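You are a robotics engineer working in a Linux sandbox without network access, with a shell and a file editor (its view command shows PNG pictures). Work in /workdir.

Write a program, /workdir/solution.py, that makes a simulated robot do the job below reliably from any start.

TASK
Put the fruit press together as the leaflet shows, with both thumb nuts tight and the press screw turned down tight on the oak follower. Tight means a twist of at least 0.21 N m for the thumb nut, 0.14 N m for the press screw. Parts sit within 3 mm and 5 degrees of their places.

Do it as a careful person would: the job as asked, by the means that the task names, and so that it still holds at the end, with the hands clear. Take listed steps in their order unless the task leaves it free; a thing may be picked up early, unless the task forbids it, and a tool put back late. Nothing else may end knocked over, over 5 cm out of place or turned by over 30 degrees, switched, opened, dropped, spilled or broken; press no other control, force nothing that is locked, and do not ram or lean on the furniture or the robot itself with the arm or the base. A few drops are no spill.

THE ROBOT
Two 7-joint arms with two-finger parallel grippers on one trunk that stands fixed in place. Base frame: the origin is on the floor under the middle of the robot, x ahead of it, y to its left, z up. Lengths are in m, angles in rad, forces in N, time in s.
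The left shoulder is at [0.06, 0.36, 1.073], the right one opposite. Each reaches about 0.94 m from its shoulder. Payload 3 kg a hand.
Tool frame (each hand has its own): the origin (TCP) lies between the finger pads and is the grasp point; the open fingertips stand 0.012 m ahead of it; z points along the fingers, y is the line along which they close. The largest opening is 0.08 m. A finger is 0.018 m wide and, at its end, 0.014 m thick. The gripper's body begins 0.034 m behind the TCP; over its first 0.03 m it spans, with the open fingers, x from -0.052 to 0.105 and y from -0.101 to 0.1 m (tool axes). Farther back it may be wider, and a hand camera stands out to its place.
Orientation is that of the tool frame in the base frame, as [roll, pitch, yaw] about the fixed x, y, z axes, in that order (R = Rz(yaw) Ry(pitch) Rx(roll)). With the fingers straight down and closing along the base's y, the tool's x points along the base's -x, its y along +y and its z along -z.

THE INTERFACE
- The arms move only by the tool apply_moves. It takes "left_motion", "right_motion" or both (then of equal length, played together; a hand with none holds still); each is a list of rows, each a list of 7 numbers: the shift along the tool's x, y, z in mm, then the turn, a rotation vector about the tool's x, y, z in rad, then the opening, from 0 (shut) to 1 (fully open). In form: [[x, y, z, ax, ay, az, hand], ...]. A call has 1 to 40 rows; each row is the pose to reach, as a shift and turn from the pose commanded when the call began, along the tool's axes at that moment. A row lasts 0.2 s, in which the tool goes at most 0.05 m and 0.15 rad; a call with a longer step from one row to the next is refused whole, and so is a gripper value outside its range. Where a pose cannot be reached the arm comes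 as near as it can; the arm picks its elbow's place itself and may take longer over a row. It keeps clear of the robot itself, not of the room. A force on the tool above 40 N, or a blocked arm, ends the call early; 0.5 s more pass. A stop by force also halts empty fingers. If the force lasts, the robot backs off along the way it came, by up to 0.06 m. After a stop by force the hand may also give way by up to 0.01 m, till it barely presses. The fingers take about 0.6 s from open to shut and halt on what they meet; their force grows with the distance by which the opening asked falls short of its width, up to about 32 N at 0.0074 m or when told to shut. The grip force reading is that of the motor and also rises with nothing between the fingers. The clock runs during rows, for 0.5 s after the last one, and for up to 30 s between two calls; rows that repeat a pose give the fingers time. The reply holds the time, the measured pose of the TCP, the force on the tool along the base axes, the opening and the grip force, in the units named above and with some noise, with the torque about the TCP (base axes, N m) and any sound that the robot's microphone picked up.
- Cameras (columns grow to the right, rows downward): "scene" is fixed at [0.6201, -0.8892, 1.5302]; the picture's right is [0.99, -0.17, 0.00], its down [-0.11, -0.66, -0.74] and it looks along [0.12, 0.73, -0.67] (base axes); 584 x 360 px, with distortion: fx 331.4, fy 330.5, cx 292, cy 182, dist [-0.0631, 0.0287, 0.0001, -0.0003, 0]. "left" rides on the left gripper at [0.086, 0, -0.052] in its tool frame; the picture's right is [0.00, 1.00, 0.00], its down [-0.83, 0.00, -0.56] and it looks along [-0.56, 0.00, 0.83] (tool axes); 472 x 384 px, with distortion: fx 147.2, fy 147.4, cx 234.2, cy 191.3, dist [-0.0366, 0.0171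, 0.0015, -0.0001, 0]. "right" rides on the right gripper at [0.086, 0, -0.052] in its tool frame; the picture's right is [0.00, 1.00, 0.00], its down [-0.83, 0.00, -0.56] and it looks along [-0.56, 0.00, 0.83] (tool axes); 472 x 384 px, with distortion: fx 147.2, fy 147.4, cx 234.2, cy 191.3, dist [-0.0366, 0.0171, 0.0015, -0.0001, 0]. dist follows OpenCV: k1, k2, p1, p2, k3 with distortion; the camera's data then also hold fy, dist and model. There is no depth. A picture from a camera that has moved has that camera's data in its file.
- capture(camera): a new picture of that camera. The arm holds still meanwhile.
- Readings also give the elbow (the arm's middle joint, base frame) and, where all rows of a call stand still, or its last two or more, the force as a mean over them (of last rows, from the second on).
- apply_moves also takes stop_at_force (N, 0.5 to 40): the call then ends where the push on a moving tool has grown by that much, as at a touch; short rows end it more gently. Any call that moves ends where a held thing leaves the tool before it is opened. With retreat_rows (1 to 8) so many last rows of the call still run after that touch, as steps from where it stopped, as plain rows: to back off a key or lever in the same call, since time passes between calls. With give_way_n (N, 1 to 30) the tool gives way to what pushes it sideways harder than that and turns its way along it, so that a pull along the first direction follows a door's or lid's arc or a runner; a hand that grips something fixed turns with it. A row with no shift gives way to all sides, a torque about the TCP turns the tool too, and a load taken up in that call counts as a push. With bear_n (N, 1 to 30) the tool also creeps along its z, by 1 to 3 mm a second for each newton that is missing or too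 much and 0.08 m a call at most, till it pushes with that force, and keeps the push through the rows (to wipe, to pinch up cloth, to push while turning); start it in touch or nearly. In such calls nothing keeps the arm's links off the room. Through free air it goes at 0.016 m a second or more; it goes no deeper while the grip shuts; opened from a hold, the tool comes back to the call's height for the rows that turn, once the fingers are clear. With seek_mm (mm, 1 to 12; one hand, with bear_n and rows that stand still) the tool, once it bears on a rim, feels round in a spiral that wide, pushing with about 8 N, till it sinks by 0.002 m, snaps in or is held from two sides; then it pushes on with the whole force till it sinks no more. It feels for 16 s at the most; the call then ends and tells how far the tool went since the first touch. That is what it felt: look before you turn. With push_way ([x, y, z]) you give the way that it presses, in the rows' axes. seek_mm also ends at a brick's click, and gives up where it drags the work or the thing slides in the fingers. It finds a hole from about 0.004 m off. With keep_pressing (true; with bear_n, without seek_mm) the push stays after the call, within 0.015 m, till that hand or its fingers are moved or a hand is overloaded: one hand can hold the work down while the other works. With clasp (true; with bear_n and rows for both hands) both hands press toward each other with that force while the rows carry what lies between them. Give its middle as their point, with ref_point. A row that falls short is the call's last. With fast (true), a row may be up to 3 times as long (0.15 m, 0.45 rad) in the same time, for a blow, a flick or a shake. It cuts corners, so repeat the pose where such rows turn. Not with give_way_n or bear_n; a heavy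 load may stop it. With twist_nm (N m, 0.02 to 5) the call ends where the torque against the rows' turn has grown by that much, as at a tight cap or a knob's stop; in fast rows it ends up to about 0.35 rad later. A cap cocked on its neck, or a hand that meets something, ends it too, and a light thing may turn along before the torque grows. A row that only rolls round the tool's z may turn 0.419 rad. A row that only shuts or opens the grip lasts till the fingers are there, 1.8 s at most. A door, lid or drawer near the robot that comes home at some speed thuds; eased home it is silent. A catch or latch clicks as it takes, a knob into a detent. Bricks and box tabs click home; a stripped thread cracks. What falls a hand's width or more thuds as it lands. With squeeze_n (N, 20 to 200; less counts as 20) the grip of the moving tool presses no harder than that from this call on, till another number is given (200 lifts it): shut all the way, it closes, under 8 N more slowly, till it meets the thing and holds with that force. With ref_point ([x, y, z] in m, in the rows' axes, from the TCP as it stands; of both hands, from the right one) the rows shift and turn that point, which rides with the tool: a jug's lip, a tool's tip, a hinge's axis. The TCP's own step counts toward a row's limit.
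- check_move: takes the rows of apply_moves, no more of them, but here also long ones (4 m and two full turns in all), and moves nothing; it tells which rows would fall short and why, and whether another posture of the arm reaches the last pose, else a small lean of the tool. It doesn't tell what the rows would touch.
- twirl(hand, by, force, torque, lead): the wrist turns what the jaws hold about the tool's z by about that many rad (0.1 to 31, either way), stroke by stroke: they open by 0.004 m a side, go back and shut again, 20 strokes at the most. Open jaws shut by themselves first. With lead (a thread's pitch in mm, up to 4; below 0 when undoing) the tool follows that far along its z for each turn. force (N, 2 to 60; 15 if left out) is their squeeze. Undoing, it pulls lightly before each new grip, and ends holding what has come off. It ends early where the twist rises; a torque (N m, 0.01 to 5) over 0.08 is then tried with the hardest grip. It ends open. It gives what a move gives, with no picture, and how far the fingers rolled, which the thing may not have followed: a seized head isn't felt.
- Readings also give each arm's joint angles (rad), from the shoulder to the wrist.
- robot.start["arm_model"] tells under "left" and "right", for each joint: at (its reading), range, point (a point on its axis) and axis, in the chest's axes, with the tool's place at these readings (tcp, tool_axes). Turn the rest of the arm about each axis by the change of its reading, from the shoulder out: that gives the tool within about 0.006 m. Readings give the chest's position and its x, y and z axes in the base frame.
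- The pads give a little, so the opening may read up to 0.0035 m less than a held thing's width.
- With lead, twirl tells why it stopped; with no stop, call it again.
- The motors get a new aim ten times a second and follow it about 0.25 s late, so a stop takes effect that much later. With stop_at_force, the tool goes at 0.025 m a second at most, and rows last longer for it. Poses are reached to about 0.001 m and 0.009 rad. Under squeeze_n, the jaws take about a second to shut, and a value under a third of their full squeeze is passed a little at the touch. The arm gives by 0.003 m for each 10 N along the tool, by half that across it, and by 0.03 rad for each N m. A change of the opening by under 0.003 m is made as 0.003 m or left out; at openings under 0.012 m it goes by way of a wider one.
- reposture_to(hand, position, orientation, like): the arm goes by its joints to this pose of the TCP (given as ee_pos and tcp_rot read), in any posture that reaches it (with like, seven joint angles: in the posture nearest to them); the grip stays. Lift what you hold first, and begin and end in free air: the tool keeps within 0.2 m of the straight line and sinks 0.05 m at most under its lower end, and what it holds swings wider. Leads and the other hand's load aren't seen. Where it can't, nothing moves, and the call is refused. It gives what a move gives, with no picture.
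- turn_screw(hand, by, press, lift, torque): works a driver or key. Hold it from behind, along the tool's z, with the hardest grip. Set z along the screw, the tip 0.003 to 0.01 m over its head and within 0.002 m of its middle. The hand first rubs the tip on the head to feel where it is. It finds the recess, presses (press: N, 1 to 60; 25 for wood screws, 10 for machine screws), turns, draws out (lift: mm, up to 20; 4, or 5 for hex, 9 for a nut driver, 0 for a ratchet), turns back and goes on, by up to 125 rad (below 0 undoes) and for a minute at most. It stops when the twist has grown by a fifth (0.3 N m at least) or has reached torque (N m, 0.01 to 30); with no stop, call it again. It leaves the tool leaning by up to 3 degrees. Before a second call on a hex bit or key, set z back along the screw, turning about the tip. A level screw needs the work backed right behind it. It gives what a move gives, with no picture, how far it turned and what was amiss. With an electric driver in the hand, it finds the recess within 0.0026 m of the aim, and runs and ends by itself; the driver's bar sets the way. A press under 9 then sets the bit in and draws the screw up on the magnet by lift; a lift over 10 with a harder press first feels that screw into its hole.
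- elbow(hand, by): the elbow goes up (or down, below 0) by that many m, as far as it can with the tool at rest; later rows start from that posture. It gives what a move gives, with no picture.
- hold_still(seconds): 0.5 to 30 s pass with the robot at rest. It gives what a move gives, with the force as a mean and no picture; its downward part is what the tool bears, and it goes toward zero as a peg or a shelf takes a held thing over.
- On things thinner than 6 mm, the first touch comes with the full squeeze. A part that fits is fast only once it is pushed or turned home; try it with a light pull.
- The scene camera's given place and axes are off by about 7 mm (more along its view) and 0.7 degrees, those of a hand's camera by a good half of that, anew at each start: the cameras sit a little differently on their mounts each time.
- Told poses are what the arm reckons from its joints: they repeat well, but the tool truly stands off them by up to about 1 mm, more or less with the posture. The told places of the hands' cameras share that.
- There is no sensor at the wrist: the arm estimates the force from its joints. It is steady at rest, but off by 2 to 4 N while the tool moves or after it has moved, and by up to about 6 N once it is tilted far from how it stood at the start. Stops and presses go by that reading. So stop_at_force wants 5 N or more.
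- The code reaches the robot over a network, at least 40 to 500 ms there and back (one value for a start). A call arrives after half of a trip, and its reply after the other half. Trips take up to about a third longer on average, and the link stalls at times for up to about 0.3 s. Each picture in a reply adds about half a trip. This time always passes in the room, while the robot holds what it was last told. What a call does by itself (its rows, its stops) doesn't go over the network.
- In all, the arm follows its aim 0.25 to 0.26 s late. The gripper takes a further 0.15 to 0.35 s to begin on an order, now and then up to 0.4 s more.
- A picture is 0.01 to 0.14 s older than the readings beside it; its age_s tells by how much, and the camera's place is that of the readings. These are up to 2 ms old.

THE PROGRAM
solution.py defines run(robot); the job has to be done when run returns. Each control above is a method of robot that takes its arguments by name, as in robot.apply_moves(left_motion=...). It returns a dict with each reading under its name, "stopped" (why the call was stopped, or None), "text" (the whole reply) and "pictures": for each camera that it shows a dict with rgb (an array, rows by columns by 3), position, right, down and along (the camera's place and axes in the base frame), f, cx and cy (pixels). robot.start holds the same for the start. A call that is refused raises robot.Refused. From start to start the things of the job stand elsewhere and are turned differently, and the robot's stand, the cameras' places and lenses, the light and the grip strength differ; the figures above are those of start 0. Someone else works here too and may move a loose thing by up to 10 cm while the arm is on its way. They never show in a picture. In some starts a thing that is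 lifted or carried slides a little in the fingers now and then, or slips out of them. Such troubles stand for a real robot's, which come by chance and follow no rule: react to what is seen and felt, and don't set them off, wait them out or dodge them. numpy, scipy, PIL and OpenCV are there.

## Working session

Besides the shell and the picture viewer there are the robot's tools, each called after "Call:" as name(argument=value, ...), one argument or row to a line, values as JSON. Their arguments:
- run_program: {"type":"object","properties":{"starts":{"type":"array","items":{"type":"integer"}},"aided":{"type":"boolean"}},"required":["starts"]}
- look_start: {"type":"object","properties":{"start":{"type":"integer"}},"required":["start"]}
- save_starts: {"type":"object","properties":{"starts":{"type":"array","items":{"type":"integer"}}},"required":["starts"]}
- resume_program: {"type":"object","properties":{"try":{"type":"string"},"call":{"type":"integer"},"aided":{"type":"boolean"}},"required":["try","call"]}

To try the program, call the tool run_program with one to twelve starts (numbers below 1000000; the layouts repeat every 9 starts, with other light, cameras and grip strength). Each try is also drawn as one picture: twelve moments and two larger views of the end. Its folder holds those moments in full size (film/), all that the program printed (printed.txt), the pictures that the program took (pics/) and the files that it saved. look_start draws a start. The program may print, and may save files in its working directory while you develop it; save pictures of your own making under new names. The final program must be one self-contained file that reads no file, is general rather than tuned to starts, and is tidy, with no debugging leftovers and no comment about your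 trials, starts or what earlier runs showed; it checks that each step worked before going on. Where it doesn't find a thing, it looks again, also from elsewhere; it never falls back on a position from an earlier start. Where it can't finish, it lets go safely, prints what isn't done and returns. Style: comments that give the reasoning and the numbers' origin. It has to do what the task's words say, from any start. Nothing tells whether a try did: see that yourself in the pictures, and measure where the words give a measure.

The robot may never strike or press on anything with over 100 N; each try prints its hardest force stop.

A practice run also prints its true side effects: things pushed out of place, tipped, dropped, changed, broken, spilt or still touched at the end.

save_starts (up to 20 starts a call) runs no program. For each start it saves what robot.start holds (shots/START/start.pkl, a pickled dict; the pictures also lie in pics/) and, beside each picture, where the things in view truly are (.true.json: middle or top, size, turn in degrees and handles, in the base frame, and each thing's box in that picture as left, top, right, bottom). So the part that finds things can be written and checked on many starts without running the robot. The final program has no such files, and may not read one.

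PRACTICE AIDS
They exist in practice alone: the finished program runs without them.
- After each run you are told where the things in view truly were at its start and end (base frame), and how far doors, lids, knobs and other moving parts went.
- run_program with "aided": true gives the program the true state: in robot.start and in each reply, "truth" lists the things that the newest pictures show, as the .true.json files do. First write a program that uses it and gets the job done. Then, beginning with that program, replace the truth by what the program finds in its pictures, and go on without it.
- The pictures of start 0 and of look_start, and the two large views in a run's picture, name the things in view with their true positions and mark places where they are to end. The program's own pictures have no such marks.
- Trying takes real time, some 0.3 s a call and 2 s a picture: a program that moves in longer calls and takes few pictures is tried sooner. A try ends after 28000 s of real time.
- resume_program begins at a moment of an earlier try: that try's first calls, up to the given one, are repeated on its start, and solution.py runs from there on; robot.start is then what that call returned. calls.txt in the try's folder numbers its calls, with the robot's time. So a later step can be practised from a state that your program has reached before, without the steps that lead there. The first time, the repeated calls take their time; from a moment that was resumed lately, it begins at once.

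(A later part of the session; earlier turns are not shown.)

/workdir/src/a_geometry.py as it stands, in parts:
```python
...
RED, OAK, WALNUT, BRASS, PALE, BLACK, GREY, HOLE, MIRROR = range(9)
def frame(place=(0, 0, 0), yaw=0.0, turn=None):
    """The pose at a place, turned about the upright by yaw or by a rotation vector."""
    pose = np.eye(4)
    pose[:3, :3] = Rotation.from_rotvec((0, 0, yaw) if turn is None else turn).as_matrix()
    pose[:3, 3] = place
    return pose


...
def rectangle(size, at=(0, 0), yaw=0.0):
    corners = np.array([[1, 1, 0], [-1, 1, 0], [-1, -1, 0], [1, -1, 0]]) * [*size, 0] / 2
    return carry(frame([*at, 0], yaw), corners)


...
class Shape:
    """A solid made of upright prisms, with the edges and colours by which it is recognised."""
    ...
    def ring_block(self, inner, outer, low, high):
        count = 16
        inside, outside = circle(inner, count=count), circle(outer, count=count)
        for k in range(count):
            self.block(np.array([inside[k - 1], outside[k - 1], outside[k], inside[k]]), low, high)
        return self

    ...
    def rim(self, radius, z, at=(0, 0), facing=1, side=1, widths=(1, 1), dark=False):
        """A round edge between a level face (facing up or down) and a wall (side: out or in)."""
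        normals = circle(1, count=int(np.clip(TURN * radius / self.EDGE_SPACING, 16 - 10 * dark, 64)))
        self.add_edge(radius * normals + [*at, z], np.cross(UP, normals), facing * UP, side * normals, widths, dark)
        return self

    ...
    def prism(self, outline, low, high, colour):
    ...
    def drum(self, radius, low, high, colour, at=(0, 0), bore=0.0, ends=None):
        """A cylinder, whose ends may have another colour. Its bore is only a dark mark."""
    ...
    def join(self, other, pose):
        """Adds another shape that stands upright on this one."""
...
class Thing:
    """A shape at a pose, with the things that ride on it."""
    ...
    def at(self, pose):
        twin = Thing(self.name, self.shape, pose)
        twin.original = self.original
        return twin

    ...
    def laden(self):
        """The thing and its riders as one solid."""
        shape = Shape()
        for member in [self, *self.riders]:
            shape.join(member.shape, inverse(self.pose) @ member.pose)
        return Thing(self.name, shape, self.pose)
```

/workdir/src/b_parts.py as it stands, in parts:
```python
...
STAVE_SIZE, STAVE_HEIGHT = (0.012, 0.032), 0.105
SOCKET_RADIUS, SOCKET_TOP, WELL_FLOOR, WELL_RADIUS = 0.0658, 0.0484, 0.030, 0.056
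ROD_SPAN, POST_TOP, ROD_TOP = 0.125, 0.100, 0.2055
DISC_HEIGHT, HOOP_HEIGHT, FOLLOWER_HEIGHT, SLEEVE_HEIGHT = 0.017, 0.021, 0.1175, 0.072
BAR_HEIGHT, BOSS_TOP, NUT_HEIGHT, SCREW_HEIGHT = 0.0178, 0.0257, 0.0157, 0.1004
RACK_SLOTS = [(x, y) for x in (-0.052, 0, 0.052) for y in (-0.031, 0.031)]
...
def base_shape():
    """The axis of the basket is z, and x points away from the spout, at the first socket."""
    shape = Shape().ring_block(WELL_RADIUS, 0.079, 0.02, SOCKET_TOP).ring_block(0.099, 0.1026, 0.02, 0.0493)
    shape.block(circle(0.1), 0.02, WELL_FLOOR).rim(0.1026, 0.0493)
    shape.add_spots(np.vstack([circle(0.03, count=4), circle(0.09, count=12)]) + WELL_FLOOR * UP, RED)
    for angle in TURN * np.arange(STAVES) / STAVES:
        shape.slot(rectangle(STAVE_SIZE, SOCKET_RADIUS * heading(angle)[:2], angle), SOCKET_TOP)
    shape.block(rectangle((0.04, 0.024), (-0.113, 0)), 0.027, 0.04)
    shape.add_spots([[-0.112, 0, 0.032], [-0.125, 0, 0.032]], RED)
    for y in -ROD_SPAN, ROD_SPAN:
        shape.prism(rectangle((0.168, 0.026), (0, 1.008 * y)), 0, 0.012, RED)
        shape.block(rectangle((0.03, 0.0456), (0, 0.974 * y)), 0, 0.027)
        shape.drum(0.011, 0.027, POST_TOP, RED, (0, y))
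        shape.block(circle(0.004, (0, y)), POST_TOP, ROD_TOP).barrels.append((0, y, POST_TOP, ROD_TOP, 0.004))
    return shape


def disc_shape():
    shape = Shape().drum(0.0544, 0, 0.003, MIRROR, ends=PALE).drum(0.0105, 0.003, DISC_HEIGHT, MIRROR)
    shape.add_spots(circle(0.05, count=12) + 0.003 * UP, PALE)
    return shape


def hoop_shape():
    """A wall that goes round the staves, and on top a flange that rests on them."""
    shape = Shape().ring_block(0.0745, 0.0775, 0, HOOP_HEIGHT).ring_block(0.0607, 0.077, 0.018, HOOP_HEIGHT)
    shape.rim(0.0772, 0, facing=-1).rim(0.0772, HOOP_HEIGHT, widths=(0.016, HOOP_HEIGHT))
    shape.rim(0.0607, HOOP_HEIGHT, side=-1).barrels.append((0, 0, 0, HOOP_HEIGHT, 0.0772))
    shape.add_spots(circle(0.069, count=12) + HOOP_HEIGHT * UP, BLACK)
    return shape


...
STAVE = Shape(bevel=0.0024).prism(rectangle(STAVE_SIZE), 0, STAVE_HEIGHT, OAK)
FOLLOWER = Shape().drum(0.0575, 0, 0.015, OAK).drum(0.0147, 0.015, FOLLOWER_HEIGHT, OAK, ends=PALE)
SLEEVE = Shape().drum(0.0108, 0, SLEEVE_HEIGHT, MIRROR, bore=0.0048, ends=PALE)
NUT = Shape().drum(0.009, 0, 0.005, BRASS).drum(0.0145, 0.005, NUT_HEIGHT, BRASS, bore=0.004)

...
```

```bash
cd /workdir && cat dev/build.sh dev/tail.py dev/vt.py dev/v.py dev/ed.py; ls dev runs | head -120
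```

```text
#!/bin/bash
# build.sh final | build.sh dev [resume state file] [stop text]
cd /workdir; cat src/[a-z]_*.py > solution.py
if [ "$1" = dev ]; then cat dev/tail.py >> solution.py; echo "_RESUME, _STOP = '$2', '$3'" >> solution.py; [ -n "$4" ] && cat "$4" >> solution.py; fi
python3 -c "import solution" && wc -l solution.py


# ======== development wrapper (not part of the final program) ========
import pickle as _pk, time as _tm, traceback as _tb
np.set_printoptions(suppress=True, linewidth=250, precision=4)
_S = dict(calls=0, n=0, t=0.0, log=None, job=None)
def _log(*a):
    print(f"[{_S['calls']} {_S['t']:.0f}]", *a, file=_S['log'], flush=True)
def _mm(x): return (np.asarray(x) * 1000).round(1)
def _d6(A, B):
    M = inverse(A) @ B
    return f'{_mm(M[:3,3])} {_mm(Rotation.from_matrix(M[:3,:3]).as_rotvec()).round()}'
class _Robot:
    def __init__(s, r): s.r = r; s.start = r.start; s.Refused = r.Refused
    def __getattr__(s, name):
        def call(**k):
            r = getattr(s.r, name)(**k); _S['calls'] += 1
            if 'time' in r: _S['t'] = r['time']
            if name != 'capture':
                h = k.get('hand') or ('left' if 'left_motion' in k else 'right')
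                extra = {x: r[x] for x in r if not x.startswith(('left', 'right', 'chest', 'text', 'pic', 'stop', 'time', 'truth'))}
                _log('  ', name[:5], h[0], len(k.get(h + '_motion', [])), 'F' if 'stop_at_force' in k else '', r[h + '_ee_pos'], r[h + '_wrist_force'], r[h + '_gripper_width'], r[h + '_finger_force'], (r['stopped'] or '')[:60], extra or '')
            return r
        return call
def _wrap(owner, name, after):
    f = getattr(owner, name) if isinstance(owner, type) else owner[name]
    def g(*a, **k): return after(f, *a, **k)
    if isinstance(owner, type): setattr(owner, name, g)
    else: owner[name] = g
def _things(b): return [(t.name, t.pose, b.things.index(b.holder_of(t)) if b.holder_of(t) else None) for t in b.things]
def _view(f, s, picture, eye, hand):
    f(s, picture, eye, hand); job = _S['job']; arm = [a for a in job.arms if a.eye is eye][0]
    pic = dict(picture); pic['rgb'] = cv2.imencode('.png', pic['rgb'])[1]
    _pk.dump(dict(pic=pic, tool=hand.pose, width=arm.width, eye=(eye.correction, eye.grey), side=arm.side, things=_things(job.bench), height=job.bench.height, front=job.bench.front,
                  load=arm.load and (arm.load.name, arm.load.pose)), open(f"v{_S['calls']:04d}.pk", 'wb'))
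    _log('look', arm.side[0], 'drift', _mm(arm.drift))
_wrap(View, '__init__', _view)
def _settle(f, views, thing, *a):
    r = f(views, thing, *a)
    if not _S.get('quiet'): _log('settle', thing.name, _d6(thing.pose, r[0]), f'{r[1]:.2f}')
    return r
_wrap(globals(), 'settle', _settle)
def _search(f, views, thing, *a):
    _S['quiet'] = 1; r = f(views, thing, *a); _S['quiet'] = 0
    _log('search', thing.name, r[0][:3, 3], f'{bearing(r[0][:3,0]):.2f} up {r[0][2,:3].round(1)} score {r[1]:.2f}'); return r
_wrap(globals(), 'search', _search)
def _measure(f, s, arm, *a):
    p = arm.load.pose.copy(); r = f(s, arm, *a); _log('inhand', arm.load.name, _d6(p, arm.load.pose)); return r
_wrap(Job, 'measure', _measure)
def _inspect(f, s, arm, part, *a):
    r = f(s, arm, part, *a); _log('inspect', part.name, r and _d6(part.pose, r.pose)); return r
_wrap(Job, 'inspect', _inspect)
def _take(f, s, arm, part, grip, *a):
    _log('take', part.name, arm.side, arm.stance_for(part.pose @ grip).round(3)); return f(s, arm, part, grip, *a)
_wrap(Job, 'take', _take)
def _lower(f, s, arm, seat, *a):
    _S['seat'] = seat; _log('lower', arm.load.name, seat[:3, 3], arm.stance_for(s.bench.base.pose @ seat @ inverse(arm.load.pose)).round(3))
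    try: return f(s, arm, seat, *a)
    finally: _S['seat'] = None
_wrap(Job, 'lower', _lower)
def _feel(f, s, *a, **k):
    r = f(s, *a, **k)
    if s.load and _S.get('seat') is not None: _log('felt', s.load.name, r, _d6(_S['job'].bench.base.pose @ _S['seat'], s.pose @ s.load.pose))
    return r
_wrap(Arm, 'feel', _feel)
def _adopt(f, s):
    if hasattr(s, 'aim'): _log('adopt', _mm(s.drift))
    f(s)
_wrap(Arm, 'adopt_reading', _adopt)
def _init(f, s, robot):
    f(s, robot); _S['job'] = s
    def step(task, g):
        _log('=====', task)
        _pk.dump(dict(things=_things(s.bench), height=s.bench.height, front=s.bench.front, ends=s.bench.ends, left=len(s.steps), task=task, trail=s.trail, busy=s.busy and s.busy.side,
                      arms=[dict(aim=a.aim, opening=a.opening, eye=(a.eye.correction, a.eye.grey), load=a.load and (a.load.name, a.load.pose), lw=a.load_width) for a in s.arms]), open(f"s{_S['calls']:04d}.pk", 'wb'))
        if _STOP and _STOP in task: raise Trouble('dev stop')
        try: g()
        except Exception as e:
            _log('!!!!!', type(e).__name__, e); raise
    s.steps = [(t, partial(step, t, g)) for t, g in s.steps]
    if _RESUME:
        d = _pk.load(open(_RESUME, 'rb')); b = s.bench; b.height, b.front, b.ends = d['height'], d['front'], d['ends']; _S['calls'] = int(_RESUME[-7:-3])
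        b.things = [Thing(n, SHAPES[n], p) for n, p, h in d['things']]
        for t, (n, p, h) in zip(b.things, d['things']):
            if h is not None: b.things[h].riders.append(t)
        s.steps = s.steps[[t for t, _ in s.steps].index(d['task']):]; s.trail = d['trail']
        for a, e in zip(s.arms, d['arms']):
            a.aim, a.opening, (a.eye.correction, a.eye.grey), a.load_width = e['aim'], e['opening'], e['eye'], e['lw']
            a.load = e['load'] and Thing(e['load'][0], SHAPES[e['load'][0]], e['load'][1])
            if d['busy'] == a.side: s.busy = a
_wrap(Job, '__init__', _init)
_run = run
def run(robot):
    _S['log'] = open('log.txt', 'w'); t0 = _tm.time()
    try: _run(_Robot(robot))
    except Exception: print(_tb.format_exc()[-900:])
    print('calls', _S['calls'], 'sim', _S['t'], 'real', round(_tm.time() - t0))
import sys,pickle,glob,os,time
src=''.join(open(f).read() for f in sorted(glob.glob('/workdir/src/[a-z]_*.py')))
exec(compile(src,'all','exec'))
np.set_printoptions(suppress=True,linewidth=200,precision=4)
CAMMOUNT=np.eye(4); CAMMOUNT[:3,:3]=Rotation.from_matrix(np.c_[[0,1,0],[-0.83,0,-0.56],[-0.56,0,0.83]]).as_matrix(); CAMMOUNT[:3,3]=[0.086,0,-0.052]
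_H={}
def H(o):
    if o not in _H: _H[o]=finger_shape(o)
    return _H[o]
def caleye(c):
    e=Eye(); e.correction=frame(c[:3],turn=-np.array(c[3:])); return e
def loadv(f,eye,o=0.08):
    d=pickle.load(open(f,'rb')); T=np.eye(4); T[:3,3],T[:3,:3]=d['tcp']
    return View(d['pic'],eye,Thing('hand',H(o),T))
def overlay(items,out='/workdir/tmp/a.png',cell=(600,450),cols=3,maxsc=6):
    ims=[]
    for it in items:
        v,things,others=it[:3]; label=it[3] if len(it)>3 else ''
        pts=[]
        for t in things:
            e,s=v.visible(t,others); M=inverse(v.pose)@t.pose
            pts.append((v.pixels(carry(M,e[:,:3]))[0],v.pixels(carry(M,s[:,:3]))[0]))
        allp=np.vstack([p[0] for p in pts]+[np.zeros((0,2))])
        if len(allp)==0: allp=np.array([[0,0],[472,300]])
        lo,hi=allp.min(0)-8,allp.max(0)+8; sc=min(maxsc,*(np.array(cell)/(hi-lo))); c=(lo+hi)/2
        A=np.array([[sc,0,cell[0]/2-sc*c[0]],[0,sc,cell[1]/2-sc*c[1]]])
        im=cv2.warpAffine(v.image[:,:,::-1].astype(np.uint8),A,cell,flags=cv2.INTER_CUBIC)
        for e,s in pts:
            for u in e@A[:,:2].T+A[:,2]: cv2.circle(im,tuple((u*8).astype(int)),8,(0,255,0),-1,cv2.LINE_AA,3)
            for u in s@A[:,:2].T+A[:,2]: cv2.circle(im,tuple((u*8).astype(int)),10,(255,255,0),-1,cv2.LINE_AA,3)
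        cv2.putText(im,label,(5,15),0,0.5,(0,255,255),1); ims.append(im)
    while len(ims)%cols: ims.append(ims[0]*0)
    cv2.imwrite(out,np.vstack([np.hstack(ims[i:i+cols]) for i in range(0,len(ims),cols)]))
def yawof(T): return bearing(T[:3,0])
def loadp(run,n):
    """a picture saved by the dev wrapper: view, bench, held thing"""
    f=glob.glob(f'/workdir/runs/{run}*/v{n:04d}.pk')[0]; d=pickle.load(open(f,'rb')); pic=dict(d['pic']); pic['rgb']=cv2.imdecode(pic['rgb'],1)
    eye=Eye(); eye.correction,eye.grey=d['eye']; v=View(pic,eye,Thing('fingers',finger_shape(d['width']),d['tool'])); v.side=d['side']
    b=Bench(); b.height,b.front=d['height'],d['front']; b.things=[Thing(k,SHAPES[k],p) for k,p,h in d['things']]
    for t,(k,p,h) in zip(b.things,d['things']):
        if h is not None: b.things[h].riders.append(t)
    held=d['load'] and Thing(d['load'][0],SHAPES[d['load'][0]],d['tool']@d['load'][1])
    return v,b,held
import re
def d6(A,B):
    M=inverse(A)@B; return f'{(M[:3,3]*1e3).round(1)} {(Rotation.from_matrix(M[:3,:3]).as_rotvec()*1e3).round()}'
def events(run,pat):
    return [(int(l[1:].split()[0]),l.split('] ',1)[1].strip()) for l in open(glob.glob(f'/workdir/runs/{run}/log.txt')[0]) if re.search(pat,l)]
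# v.py [-o] [-s scale] [-c cols] run n n n ... : pictures of a dev run; -o overlays what was known
exec(open('/workdir/dev/vt.py').read())
import argparse
p=argparse.ArgumentParser(); p.add_argument('-o',action='store_true'); p.add_argument('-s',type=float,default=1.6); p.add_argument('-c',type=int,default=2); p.add_argument('-z',default=''); p.add_argument('a',nargs='+'); a=p.parse_args()
ims=[]; run=None
for x in a.a:
    if '_' in x: run=x; continue
    v,b,held=loadp(run,int(x)); im=v.image[:,:,::-1].astype(np.uint8); x0=y0=0
    if a.z: x0,y0,x1,y1=map(int,a.z.split(',')); im=im[y0:y1,x0:x1]
    im=cv2.resize(im,None,fx=a.s,fy=a.s,interpolation=cv2.INTER_CUBIC)
    if a.o:
        al=b.things+([held] if held else [])
        for t in al:
            e,s=v.visible(t,al); M=inverse(v.pose)@t.pose
            for u in (v.pixels(carry(M,e[:,:3]))[0]-(x0,y0)+0.5)*a.s-0.5: cv2.circle(im,tuple((u*8).astype(int)),7,(0,255,0) if t is not held else (255,255,0),-1,cv2.LINE_AA,3)
    cv2.putText(im,f'{run} {x}',(5,15),0,0.5,(0,255,255),1); ims.append(im)
cols=min(a.c,len(ims))
while len(ims)%cols: ims.append(ims[0]*0)
h=min(i.shape[0] for i in ims); ims=[i[:h] for i in ims]
cv2.imwrite('/workdir/tmp/a.png',np.vstack([np.hstack(ims[i:i+cols]) for i in range(0,len(ims),cols)]))
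def sub(f,*pairs):
    p='/workdir/src/'+f if '/' not in f else f; s=open(p).read()
    for a,b in zip(pairs[::2],pairs[1::2]):
        assert s.count(a)==1,(s.count(a),a)
        s=s.replace(a,b)
    open(p,'w').write(s)
dev:
__pycache__
build.sh
cam.py
dims.py
dims2.py
e1.py
e10.py
e11.py
e12.py
e13.py
e2.py
e3.py
e4.py
e5.py
e6.py
e7.py
e8.py
e9.py
ed.py
fit0.py
lib0.py
lib1.py
show.py
t1.py
t2.py
t3.py
t4.py
t5.py
t6.py
t7.py
tail.py
v.py
vt.py

runs:
002_start1
003_start0
004_start0
005_start0
006_start0
007_start0
008_start0
009_start0
010_start0
011_start1
011_start2
011_start3
011_start4
011_start5
011_start6
011_start7
011_start8
011_start9
012_start0
013_start0
014_start0
015_start0
016_start0
017_start0
018_start0
019_start0
019_start3
019_start5
020_start0
020_start1
020_start2
020_start3
020_start4
020_start5
020_start6
020_start7
020_start8
```

```bash
cd /workdir && grep -n "=====\|twirl" runs/020_start2/log.txt | awk 'NR>18' | head -70 | cut -c1-230
```

```text
500:[306 595] ===== put in thumb nut 1 of 2
522:[319 618] ===== put in thumb nut 2 of 2
630:[382 710]    twirl r 0  [0.6431, -0.1128, 0.9529] [0.7, -0.4, 0.1] 0.0447 0.1  {'fingers rolled': 3.142, 'strokes': 3}
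635:[384 711] ===== tighten thumb nut 1 of 2
642:[390 788]    twirl l 0  [0.7168, 0.1257, 0.9505] [0.5, -0.5, 1.7] 0.0447 0.0  {'fingers rolled': 18.675, 'strokes': 7}
644:[391 852]    twirl l 0  [0.7167, 0.1255, 0.9473] [0.8, 1.6, 0.7] 0.0447 0.1  {'fingers rolled': 15.708, 'strokes': 6}
646:[392 908]    twirl l 0  [0.7167, 0.1253, 0.9468] [-0.1, 1.5, 1.8] 0.0447 0.1 the twist at the wrist rose to the torque asked for {'fingers rolled': 6.336, 'strokes': 6}
648:[393 917]    twirl l 0  [0.7165, 0.1252, 0.9469] [1.4, 1.1, 1.4] 0.045 0.0  {'fingers rolled': 0.995, 'strokes': 1}
650:[394 948]    twirl l 0  [0.7164, 0.1256, 0.947] [0.5, 0.7, 1.5] 0.0447 0.1 the twist at the wrist rose to the torque asked for {'fingers rolled': 4.555, 'strokes': 4}
652:[395 971]    twirl l 0  [0.7168, 0.1255, 0.9472] [-0.4, -0.5, 0.2] 0.0447 0.0  {'fingers rolled': 0.995, 'strokes': 3}
654:[396 1004]    twirl l 0  [0.7169, 0.1252, 0.9473] [0.5, 1.4, 1.1] 0.045 0.1 the twist at the wrist rose to the torque asked for {'fingers rolled': 0.611, 'strokes': 4}
656:[397 1012]    twirl l 0  [0.7164, 0.1251, 0.9474] [1.2, 0.5, 1.9] 0.0447 0.1  {'fingers rolled': 0.995, 'strokes': 1}
658:[398 1075]    twirl l 0  [0.7168, 0.1262, 0.9477] [0.5, 0.5, 2.0] 0.0445 0.1 the twist at the wrist rose to the torque asked for {'fingers rolled': 6.336, 'strokes': 8}
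660:[399 1083]    twirl l 0  [0.717, 0.1257, 0.9477] [0.7, 1.5, 1.3] 0.045 0.0  {'fingers rolled': 0.995, 'strokes': 1}
666:[401 1084] ===== tighten thumb nut 1 of 2
672:[406 1105]    twirl l 0  [0.7165, 0.1265, 0.9465] [0.8, 0.7, 0.5] 0.046 0.0 the twist at the wrist rose to the torque asked for {'fingers rolled': 0.367, 'strokes': 2}
674:[407 1112]    twirl l 0  [0.7171, 0.1263, 0.9469] [1.1, 1.4, 0.9] 0.0447 0.1  {'fingers rolled': 0.995, 'strokes': 1}
676:[408 1127]    twirl l 0  [0.7174, 0.1259, 0.947] [1.0, 0.2, 0.8] 0.0442 0.1 the twist at the wrist rose to the torque asked for {'fingers rolled': 0.506, 'strokes': 2}
678:[409 1152]    twirl l 0  [0.7169, 0.1258, 0.9476] [1.2, -0.9, 1.4] 0.0455 0.0  {'fingers rolled': 0.995, 'strokes': 3}
680:[410 1217]    twirl l 0  [0.7172, 0.1257, 0.9488] [0.7, 1.3, 3.0] 0.0447 0.1  {'fingers rolled': 7.4, 'strokes': 7}
682:[411 1285]    twirl l 0  [0.7167, 0.126, 0.9484] [2.0, 0.4, 2.3] 0.045 0.0  {'fingers rolled': 11.519, 'strokes': 8}
684:[412 1324]    twirl l 0  [0.7164, 0.126, 0.9484] [0.3, 0.0, 1.7] 0.045 0.1 the twist at the wrist rose to the torque asked for {'fingers rolled': 3.229, 'strokes': 5}
686:[413 1332]    twirl l 0  [0.7166, 0.1258, 0.9485] [1.4, 0.0, 0.7] 0.0447 0.0  {'fingers rolled': 0.995, 'strokes': 1}
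688:[414 1381]    twirl l 0  [0.7165, 0.1255, 0.9489] [2.1, 1.0, 1.0] 0.045 0.1 the twist at the wrist rose to the torque asked for {'fingers rolled': 3.857, 'strokes': 7}
690:[415 1397]    twirl l 0  [0.7163, 0.1256, 0.9491] [-0.1, -0.8, 0.1] 0.0452 0.0  {'fingers rolled': 0.995, 'strokes': 2}
696:[417 1399] ===== tighten thumb nut 1 of 2
702:[422 1492]    twirl l 0  [0.7164, 0.1255, 0.9482] [0.9, 0.8, 1.6] 0.046 0.1 the twist at the wrist rose to the torque asked for {'fingers rolled': 10.647, 'strokes': 10}
704:[423 1509]    twirl l 0  [0.7164, 0.1258, 0.9481] [0.5, -0.1, 1.2] 0.0455 0.1  {'fingers rolled': 0.995, 'strokes': 2}
706:[424 1523]    twirl l 0  [0.7166, 0.1258, 0.9482] [-0.3, -1.4, 2.1] 0.0458 0.1 the twist at the wrist rose to the torque asked for {'fingers rolled': 0.314, 'strokes': 2}
708:[425 1539]    twirl l 0  [0.7166, 0.1256, 0.9485] [0.9, -0.9, 1.5] 0.0447 0.1  {'fingers rolled': 0.995, 'strokes': 2}
710:[426 1615]    twirl l 0  [0.7162, 0.1263, 0.9487] [1.2, 0.4, 0.0] 0.0445 0.1  {'fingers rolled': 6.248, 'strokes': 9}
712:[427 1659]    twirl l 0  [0.7163, 0.1254, 0.9492] [-0.3, 1.1, 0.9] 0.045 0.1 the twist at the wrist rose to the torque asked for {'fingers rolled': 7.365, 'strokes': 5}
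714:[428 1667]    twirl l 0  [0.7156, 0.1253, 0.9493] [-0.3, 1.5, 2.6] 0.0447 0.1  {'fingers rolled': 0.995, 'strokes': 1}
716:[429 1734]    twirl l 0  [0.7161, 0.1259, 0.9496] [-1.0, 0.3, 1.2] 0.045 0.2  {'fingers rolled': 11.065, 'strokes': 7}
718:[430 1810]    twirl l 0  [0.7161, 0.1259, 0.9498] [-0.1, 0.6, 0.6] 0.0445 0.2 the twist at the wrist rose to the torque asked for {'fingers rolled': 9.303, 'strokes': 10}
720:[431 1826]    twirl l 0  [0.7164, 0.126, 0.9501] [1.5, 0.7, 1.9] 0.0447 0.0  {'fingers rolled': 0.995, 'strokes': 2}
726:[433 1828] ===== tighten thumb nut 1 of 2
732:[438 1860]    twirl l 0  [0.7164, 0.1257, 0.947] [-0.3, -0.4, 1.1] 0.045 0.1 the twist at the wrist rose to the torque asked for {'fingers rolled': 3.194, 'strokes': 4}
734:[439 1877]    twirl l 0  [0.7164, 0.1261, 0.947] [-0.6, 1.2, 1.3] 0.0455 0.0  {'fingers rolled': 0.995, 'strokes': 2}
736:[440 1904]    twirl l 0  [0.7167, 0.1252, 0.9473] [1.3, -0.3, 2.0] 0.0458 0.0 the twist at the wrist rose to the torque asked for {'fingers rolled': 1.99, 'strokes': 4}
738:[441 1919]    twirl l 0  [0.7166, 0.1252, 0.9471] [0.5, 0.4, 1.2] 0.045 0.1 the twist at the wrist rose to the torque asked for {'fingers rolled': 0.681, 'strokes': 2}
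743:[443 1920] ===== tighten thumb nut 2 of 2
750:[449 1996]    twirl r 0  [0.6428, -0.1126, 0.948] [-0.1, -0.8, -0.2] 0.0447 0.0  {'fingers rolled': 18.326, 'strokes': 7}
752:[450 2059]    twirl r 0  [0.6428, -0.1126, 0.9438] [1.7, -1.3, -0.7] 0.0447 0.0  {'fingers rolled': 15.708, 'strokes': 6}
754:[451 2085]    twirl r 0  [0.6429, -0.1125, 0.944] [2.1, -2.7, -0.7] 0.0452 0.0 the twist at the wrist rose to the torque asked for {'fingers rolled': 1.03, 'strokes': 2}
756:[452 2093]    twirl r 0  [0.6433, -0.1127, 0.9437] [0.5, -1.1, 0.3] 0.0458 0.0  {'fingers rolled': 0.995, 'strokes': 1}
758:[453 2164]    twirl r 0  [0.6429, -0.1127, 0.9433] [0.2, -1.4, -2.1] 0.045 0.0  {'fingers rolled': 12.811, 'strokes': 8}
760:[454 2236]    twirl r 0  [0.6424, -0.1133, 0.9422] [0.3, -1.8, -1.2] 0.045 0.0 the twist at the wrist rose to the torque asked for {'fingers rolled': 12.654, 'strokes': 7}
762:[455 2243]    twirl r 0  [0.6428, -0.1133, 0.9421] [0.6, -1.8, 0.6] 0.0447 0.0  {'fingers rolled': 0.995, 'strokes': 1}
764:[456 2278]    twirl r 0  [0.6426, -0.1128, 0.9423] [0.8, -1.2, 1.3] 0.0447 0.1 the twist at the wrist rose to the torque asked for {'fingers rolled': 1.588, 'strokes': 4}
766:[457 2286]    twirl r 0  [0.6429, -0.1131, 0.9421] [1.1, -1.2, 0.7] 0.0447 0.1  {'fingers rolled': 0.995, 'strokes': 1}
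772:[459 2287] ===== tighten thumb nut 2 of 2
778:[464 2354]    twirl r 0  [0.6426, -0.1137, 0.9464] [1.5, -0.3, 0.5] 0.045 0.1  {'fingers rolled': 15.184, 'strokes': 6}
780:[465 2425]    twirl r 0  [0.6424, -0.1126, 0.945] [2.2, -1.0, -1.0] 0.0447 0.1  {'fingers rolled': 15.708, 'strokes': 6}
782:[466 2463]    twirl r 0  [0.6422, -0.113, 0.9454] [0.1, 0.3, 0.6] 0.045 0.0 the twist at the wrist rose to the torque asked for {'fingers rolled': 4.276, 'strokes': 4}
784:[467 2471]    twirl r 0  [0.6423, -0.1129, 0.9453] [0.9, -0.7, -1.1] 0.045 0.2  {'fingers rolled': 0.995, 'strokes': 1}
786:[468 2532]    twirl r 0  [0.6424, -0.1127, 0.946] [1.8, -0.9, 0.0] 0.0447 0.1  {'fingers rolled': 13.614, 'strokes': 5}
788:[469 2604]    twirl r 0  [0.6421, -0.1139, 0.9461] [1.5, -0.5, 0.5] 0.0445 0.1  {'fingers rolled': 15.882, 'strokes': 6}
790:[470 2675]    twirl r 0  [0.6419, -0.1138, 0.9461] [1.1, -1.1, 0.3] 0.0452 0.2  {'fingers rolled': 15.708, 'strokes': 6}
796:[472 2676] ===== tighten thumb nut 2 of 2
802:[477 2748]    twirl r 0  [0.6419, -0.114, 0.9471] [1.4, -1.8, 0.8] 0.0447 0.1  {'fingers rolled': 15.184, 'strokes': 6}
804:[478 2787]    twirl r 0  [0.6417, -0.1133, 0.9465] [1.7, -0.8, 0.1] 0.0452 0.1 the twist at the wrist rose to the torque asked for {'fingers rolled': 3.7, 'strokes': 4}
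806:[479 2795]    twirl r 0  [0.641, -0.1132, 0.9466] [1.2, -1.2, 0.2] 0.045 0.1  {'fingers rolled': 0.995, 'strokes': 1}
808:[480 2855]    twirl r 0  [0.6423, -0.1131, 0.9459] [-0.3, -1.0, -0.3] 0.0447 0.0  {'fingers rolled': 14.137, 'strokes': 6}
810:[481 2915]    twirl r 0  [0.6418, -0.1135, 0.9459] [0.6, -2.1, 0.1] 0.0452 0.0  {'fingers rolled': 12.566, 'strokes': 6}
812:[482 2977]    twirl r 0  [0.6416, -0.1131, 0.9459] [2.2, -2.0, 0.2] 0.0447 0.1 the twist at the wrist rose to the torque asked for {'fingers rolled': 9.495, 'strokes': 6}
814:[483 2985]    twirl r 0  [0.6412, -0.1133, 0.946] [0.5, -0.1, 0.4] 0.045 0.0  {'fingers rolled': 0.995, 'strokes': 1}
816:[484 3014]    twirl r 0  [0.642, -0.113, 0.9458] [-0.2, -0.8, 0.0] 0.0447 0.2 the twist at the wrist rose to the torque asked for {'fingers rolled': 3.613, 'strokes': 4}
818:[485 3023]    twirl r 0  [0.6419, -0.1134, 0.9458] [1.4, -1.6, -0.7] 0.0447 0.1  {'fingers rolled': 0.995, 'strokes': 1}
824:[487 3024] ===== tighten thumb nut 2 of 2
```

View /workdir/start0/pics/000_scene.png

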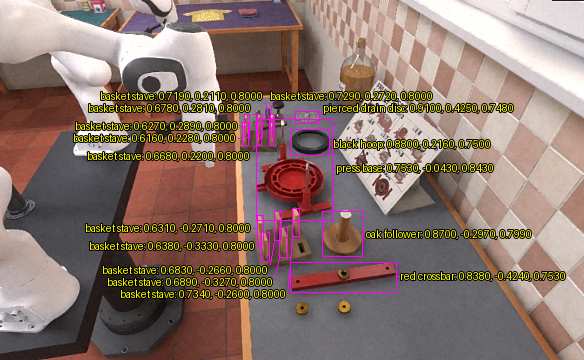

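```bash
cd /workdir && python3 - <<'E'
import sys; sys.path.insert(0,'dev'); from ed import sub
sub('b_parts.py',
"SOCKET_RADIUS, SOCKET_TOP, WELL_FLOOR, WELL_RADIUS = 0.0658,","SOCKET_RADIUS, SOCKET_TOP, WELL_FLOOR, WELL_RADIUS = 0.066,",
"0.017, 0.021, 0.1175, 0.072","0.017, 0.021, 0.118, 0.072",
"0.0178, 0.0257, 0.0157, 0.1004","0.018, 0.026, 0.016, 0.1",
".ring_block(0.099, 0.1026, 0.02, 0.0493)",".ring_block(0.099, 0.1028, 0.02, 0.0508)",
".rim(0.1026, 0.0493)",".rim(0.1028, 0.0508)",
"        shape.prism(rectangle((0.168, 0.026), (0, 1.008 * y)), 0, 0.012, RED)\n",
"        shape.join(Shape(bevel=0.0015).prism(rectangle((0.1685, 0.0265)), 0, 0.013, RED), frame((0, 1.006 * y, 0)))\n",
"shape.drum(0.011, 0.027, POST_TOP","shape.drum(0.0112, 0.027, POST_TOP",
"POST_TOP, ROD_TOP, 0.004))","POST_TOP, ROD_TOP, 0.0038))",
"drum(0.0544,","drum(0.0547,",
"ring_block(0.0745, 0.0775, 0, HOOP_HEIGHT).ring_block(0.0607, 0.077, 0.018, HOOP_HEIGHT)","ring_block(0.0745, 0.0785, 0, HOOP_HEIGHT).ring_block(0.0613, 0.078, 0.018, HOOP_HEIGHT)",
"shape.rim(0.0772, 0, facing=-1).rim(0.0772,","shape.rim(0.0785, 0, facing=-1).rim(0.078,",
"shape.rim(0.0607, HOOP_HEIGHT, side=-1).barrels.append((0, 0, 0, HOOP_HEIGHT, 0.0772))","shape.rim(0.0613, HOOP_HEIGHT, side=-1).barrels.append((0, 0, 0, HOOP_HEIGHT, 0.0782))",
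"drum(0.0575, 0, 0.015, OAK).drum(0.0147,","drum(0.058, 0, 0.015, OAK).drum(0.0148,",
"drum(0.0108, 0, SLEEVE_HEIGHT, MIRROR, bore=0.0048","drum(0.011, 0, SLEEVE_HEIGHT, MIRROR, bore=0.0043",
"drum(0.009, 0, 0.005, BRASS).drum(0.0145, 0.005,","drum(0.009, 0, 0.0055, BRASS).drum(0.0147, 0.0055,")
sub('a_geometry.py',
"""        return Thing(self.name, shape, self.pose)
""","""        whole = self.at(self.pose)
        whole.shape = shape
        return whole
""")
E
grep -n "settle base\|follow\|search base\|!!!!!\|=====" runs/020_start8/log.txt | tail -40 | cut -c1-150;  grep -n "settle base\|search base\|!!!!!\|=====\|felt" runs/020_start2/log.txt | sed -n '/thumb nut 1/,/tighten/p' | cut -c1-150 | head -50
```

```text
127:[83 203] ===== put in stave 3 of 11
139:[91 218] settle base [-0.   0.1  0. ] [0. 0. 2.] 0.65
145:[94 225] settle base [-0.   0.4  0. ] [ 0.  0. -0.] 0.66
154:[99 234] ===== put in stave 4 of 11
166:[107 248] settle base [ 0.2 -0.3  0. ] [0. 0. 1.] 0.62
172:[110 255] settle base [-0.1 -0.2  0. ] [ 0.  0. -1.] 0.62
181:[115 262] ===== put in stave 5 of 11
193:[123 277] settle base [-0.7 -0.3  0. ] [ 0.  0. -0.] 0.66
199:[126 284] settle base [0.4 0.  0. ] [ 0.  0. -1.] 0.65
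208:[131 292] ===== put in stave 6 of 11
220:[139 306] settle base [-0.2  0.6  0. ] [0. 0. 1.] 0.63
226:[142 313] settle base [-0.   0.2  0. ] [0. 0. 2.] 0.68
235:[147 321] ===== put in stave 7 of 11
249:[156 341] settle base [-0.  -0.9  0. ] [ 0.  0. -2.] 0.58
255:[159 347] settle base [-0.8  0.3  0. ] [ 0.  0. -0.] 0.59
264:[164 355] ===== put in stave 8 of 11
276:[172 370] settle base [0.5 0.2 0. ] [ 0.  0. -2.] 0.60
282:[175 377] settle base [-0.4 -0.2  0. ] [ 0.  0. -3.] 0.60
291:[180 385] ===== put in stave 9 of 11
303:[188 400] settle base [ 0.9 -0.3  0. ] [0. 0. 4.] 0.63
309:[191 407] settle base [-0.5  0.6  0. ] [0. 0. 0.] 0.58
318:[196 415] ===== put in stave 10 of 11
330:[204 430] settle base [ 0.4 -0.8  0. ] [ 0.  0. -0.] 0.60
336:[207 437] settle base [-0.5  0.1  0. ] [0. 0. 0.] 0.55
343:[211 442] settle base [-0.  0.  0.] [ 0.  0. -0.] 0.56
352:[216 449] ===== put in stave 11 of 11
365:[224 464] settle base [ 0.4 -0.2  0. ] [0. 0. 0.] 0.60
371:[227 470] settle base [0.1 0.3 0. ] [ 0.  0. -1.] 0.48
380:[232 478] ===== put in hoop 1 of 1
393:[241 498] settle base [0.6 0.6 0. ] [0. 0. 4.] 0.52
402:[246 505] ===== put in follower 1 of 1
403:[246 505] take follower right [ 0.918 -0.12   0.849  0.262  0.652  0.175]
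407:[249 515] settle follower [-2.7 -0.8  0. ] [0. 0. 0.] 0.47
412:[253 520] lower follower [0.     0.     0.0475] [0.679 0.103 0.897 1.307 0.176 0.652]
415:[255 526] settle base [-2.5 -2.4  0. ] [  0.   0. -17.] 0.28
416:[255 526] settle base [-2.1  6.5  0. ] [  0.   0. -31.] 0.06
417:[255 526] search base [0.6763 0.1125 0.7404] -1.35 up [0. 0. 1.] score 0.05
418:[255 526] !!!!! Mishap the base is not to be seen
419:[255 526] ===== put in follower 1 of 1
420:[255 526] !!!!! Trouble there is no room to put the follower down
500:[306 595] ===== put in thumb nut 1 of 2
513:[314 612] settle base [2.9 0.1 0. ] [ 0.  0. 19.] 0.52
517:[316 616] felt thumb nut True [0.2 0.  7.5] [1. 1. 0.]
522:[319 618] ===== put in thumb nut 2 of 2
534:[327 633] settle base [-3.5  2.   0. ] [  0.   0. -18.] 0.59
538:[329 636] felt thumb nut True [ 0.1 -1.  15.7] [-2. -4. -0.]
541:[331 637] settle base [ 2. -0.  0.] [  0.   0. -12.] 0.64
545:[333 641] felt thumb nut True [-0.7 -0.  15.6] [-3.  8.  4.]
548:[335 642] settle base [-1.1  0.5  0. ] [0. 0. 5.] 0.62
552:[337 645] felt thumb nut True [ 0.8 -0.4 16.6] [-2. -4. -2.]
555:[339 646] settle base [-0.  -0.1  0. ] [0. 0. 3.] 0.62
559:[341 649] felt thumb nut True [ 1.2  1.2 16.5] [ 4.  4. -4.]
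562:[343 650] settle base [-0.3 -0.2  0. ] [0. 0. 0.] 0.61
566:[345 653] felt thumb nut True [ 0.3  1.  16.7] [-2. -4.  4.]
569:[347 654] settle base [ 0.2 -0.   0. ] [0. 0. 0.] 0.63
573:[349 658] felt thumb nut True [-0.9 -0.7 15.1] [-2. -4.  3.]
576:[351 659] settle base [-0.   0.2  0. ] [0. 0. 1.] 0.64
580:[353 662] felt thumb nut True [-1.1 -1.1 14.9] [ 5.  3. -6.]
583:[355 663] settle base [-0.3 -0.3  0. ] [0. 0. 2.] 0.64
587:[357 666] felt thumb nut True [-0.3 -0.9 15.5] [-2. -4.  0.]
590:[359 667] settle base [ 0.3 -0.   0. ] [ 0.  0. -0.] 0.64
594:[361 671] felt thumb nut True [ 2.5 -0.3 16.6] [-3.  8.  0.]
597:[363 672] settle base [-0.4  0.1  0. ] [0. 0. 0.] 0.63
601:[365 675] felt thumb nut True [ 1.6  1.3 16.4] [-2. -4. -0.]
604:[367 676] settle base [0.1 0.  0. ] [0. 0. 1.] 0.61
608:[369 679] felt thumb nut True [ 1.3  1.3 16.7] [ 4.  2. -1.]
611:[371 680] settle base [-0.4 -0.2  0. ] [0. 0. 0.] 0.61
615:[373 683] felt thumb nut True [-0.3  2.6 16.5] [-2. -3. -1.]
618:[375 684] settle base [1.3 0.1 0. ] [  0.   0. -11.] 0.63
622:[377 688] felt thumb nut True [-0.8 -0.2 15.3] [1. 2. 1.]
625:[379 689] settle base [-0.3  0.   0. ] [0. 0. 4.] 0.65
629:[381 692] felt thumb nut True [-1.5 -1.3  8.1] [1. 2. 6.]
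635:[384 711] ===== tighten thumb nut 1 of 2
666:[401 1084] ===== tighten thumb nut 1 of 2
695:[417 1399] !!!!! Mishap the thumb nut is not tight on its seat
696:[417 1399] ===== tighten thumb nut 1 of 2
726:[433 1828] ===== tighten thumb nut 1 of 2
743:[443 1920] ===== tighten thumb nut 2 of 2
```

```bash
cd /workdir && python3 dev/v.py -o -s 1.7 020_start2 314 327 020_start8 255 020_start2 299 2>&1 | tail -3; grep -n "look" runs/020_start2/log.txt | sed -n '/\[27/,/\[32/p' | cut -c1-30 | tr '\n' ' '
```

```text
             ~~~~~^^^^^^^^^^^^
  File "<string>", line 37, in loadp
IndexError: list index out of range
438:[270 531] look l drift [-0 443:[272 537] look l drift [-0 448:[276 541] look l drift [-0 451:[278 546] look l drift [-0 459:[283 553] look l drift [-0 467:[287 564] look r drift [0. 472:[291 569] look r drift [ 0 475:[293 575] look r drift [ 1 482:[297 581] look r drift [ 1 490:[301 586] look r drift [ 0 498:[306 595] look r drift [ 0 504:[308 601] look r drift [0. 509:[312 605] look r drift [-0 512:[314 612] look r drift [ 0 520:[319 618] look r drift [ 0 525:[321 624] look r drift [-0 
```

```bash
cd /workdir && python3 dev/v.py -o -s 1.7 020_start2 314 327 020_start8 255 020_start2 301 2>&1 | tail -3
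```

```text
(no output)
```

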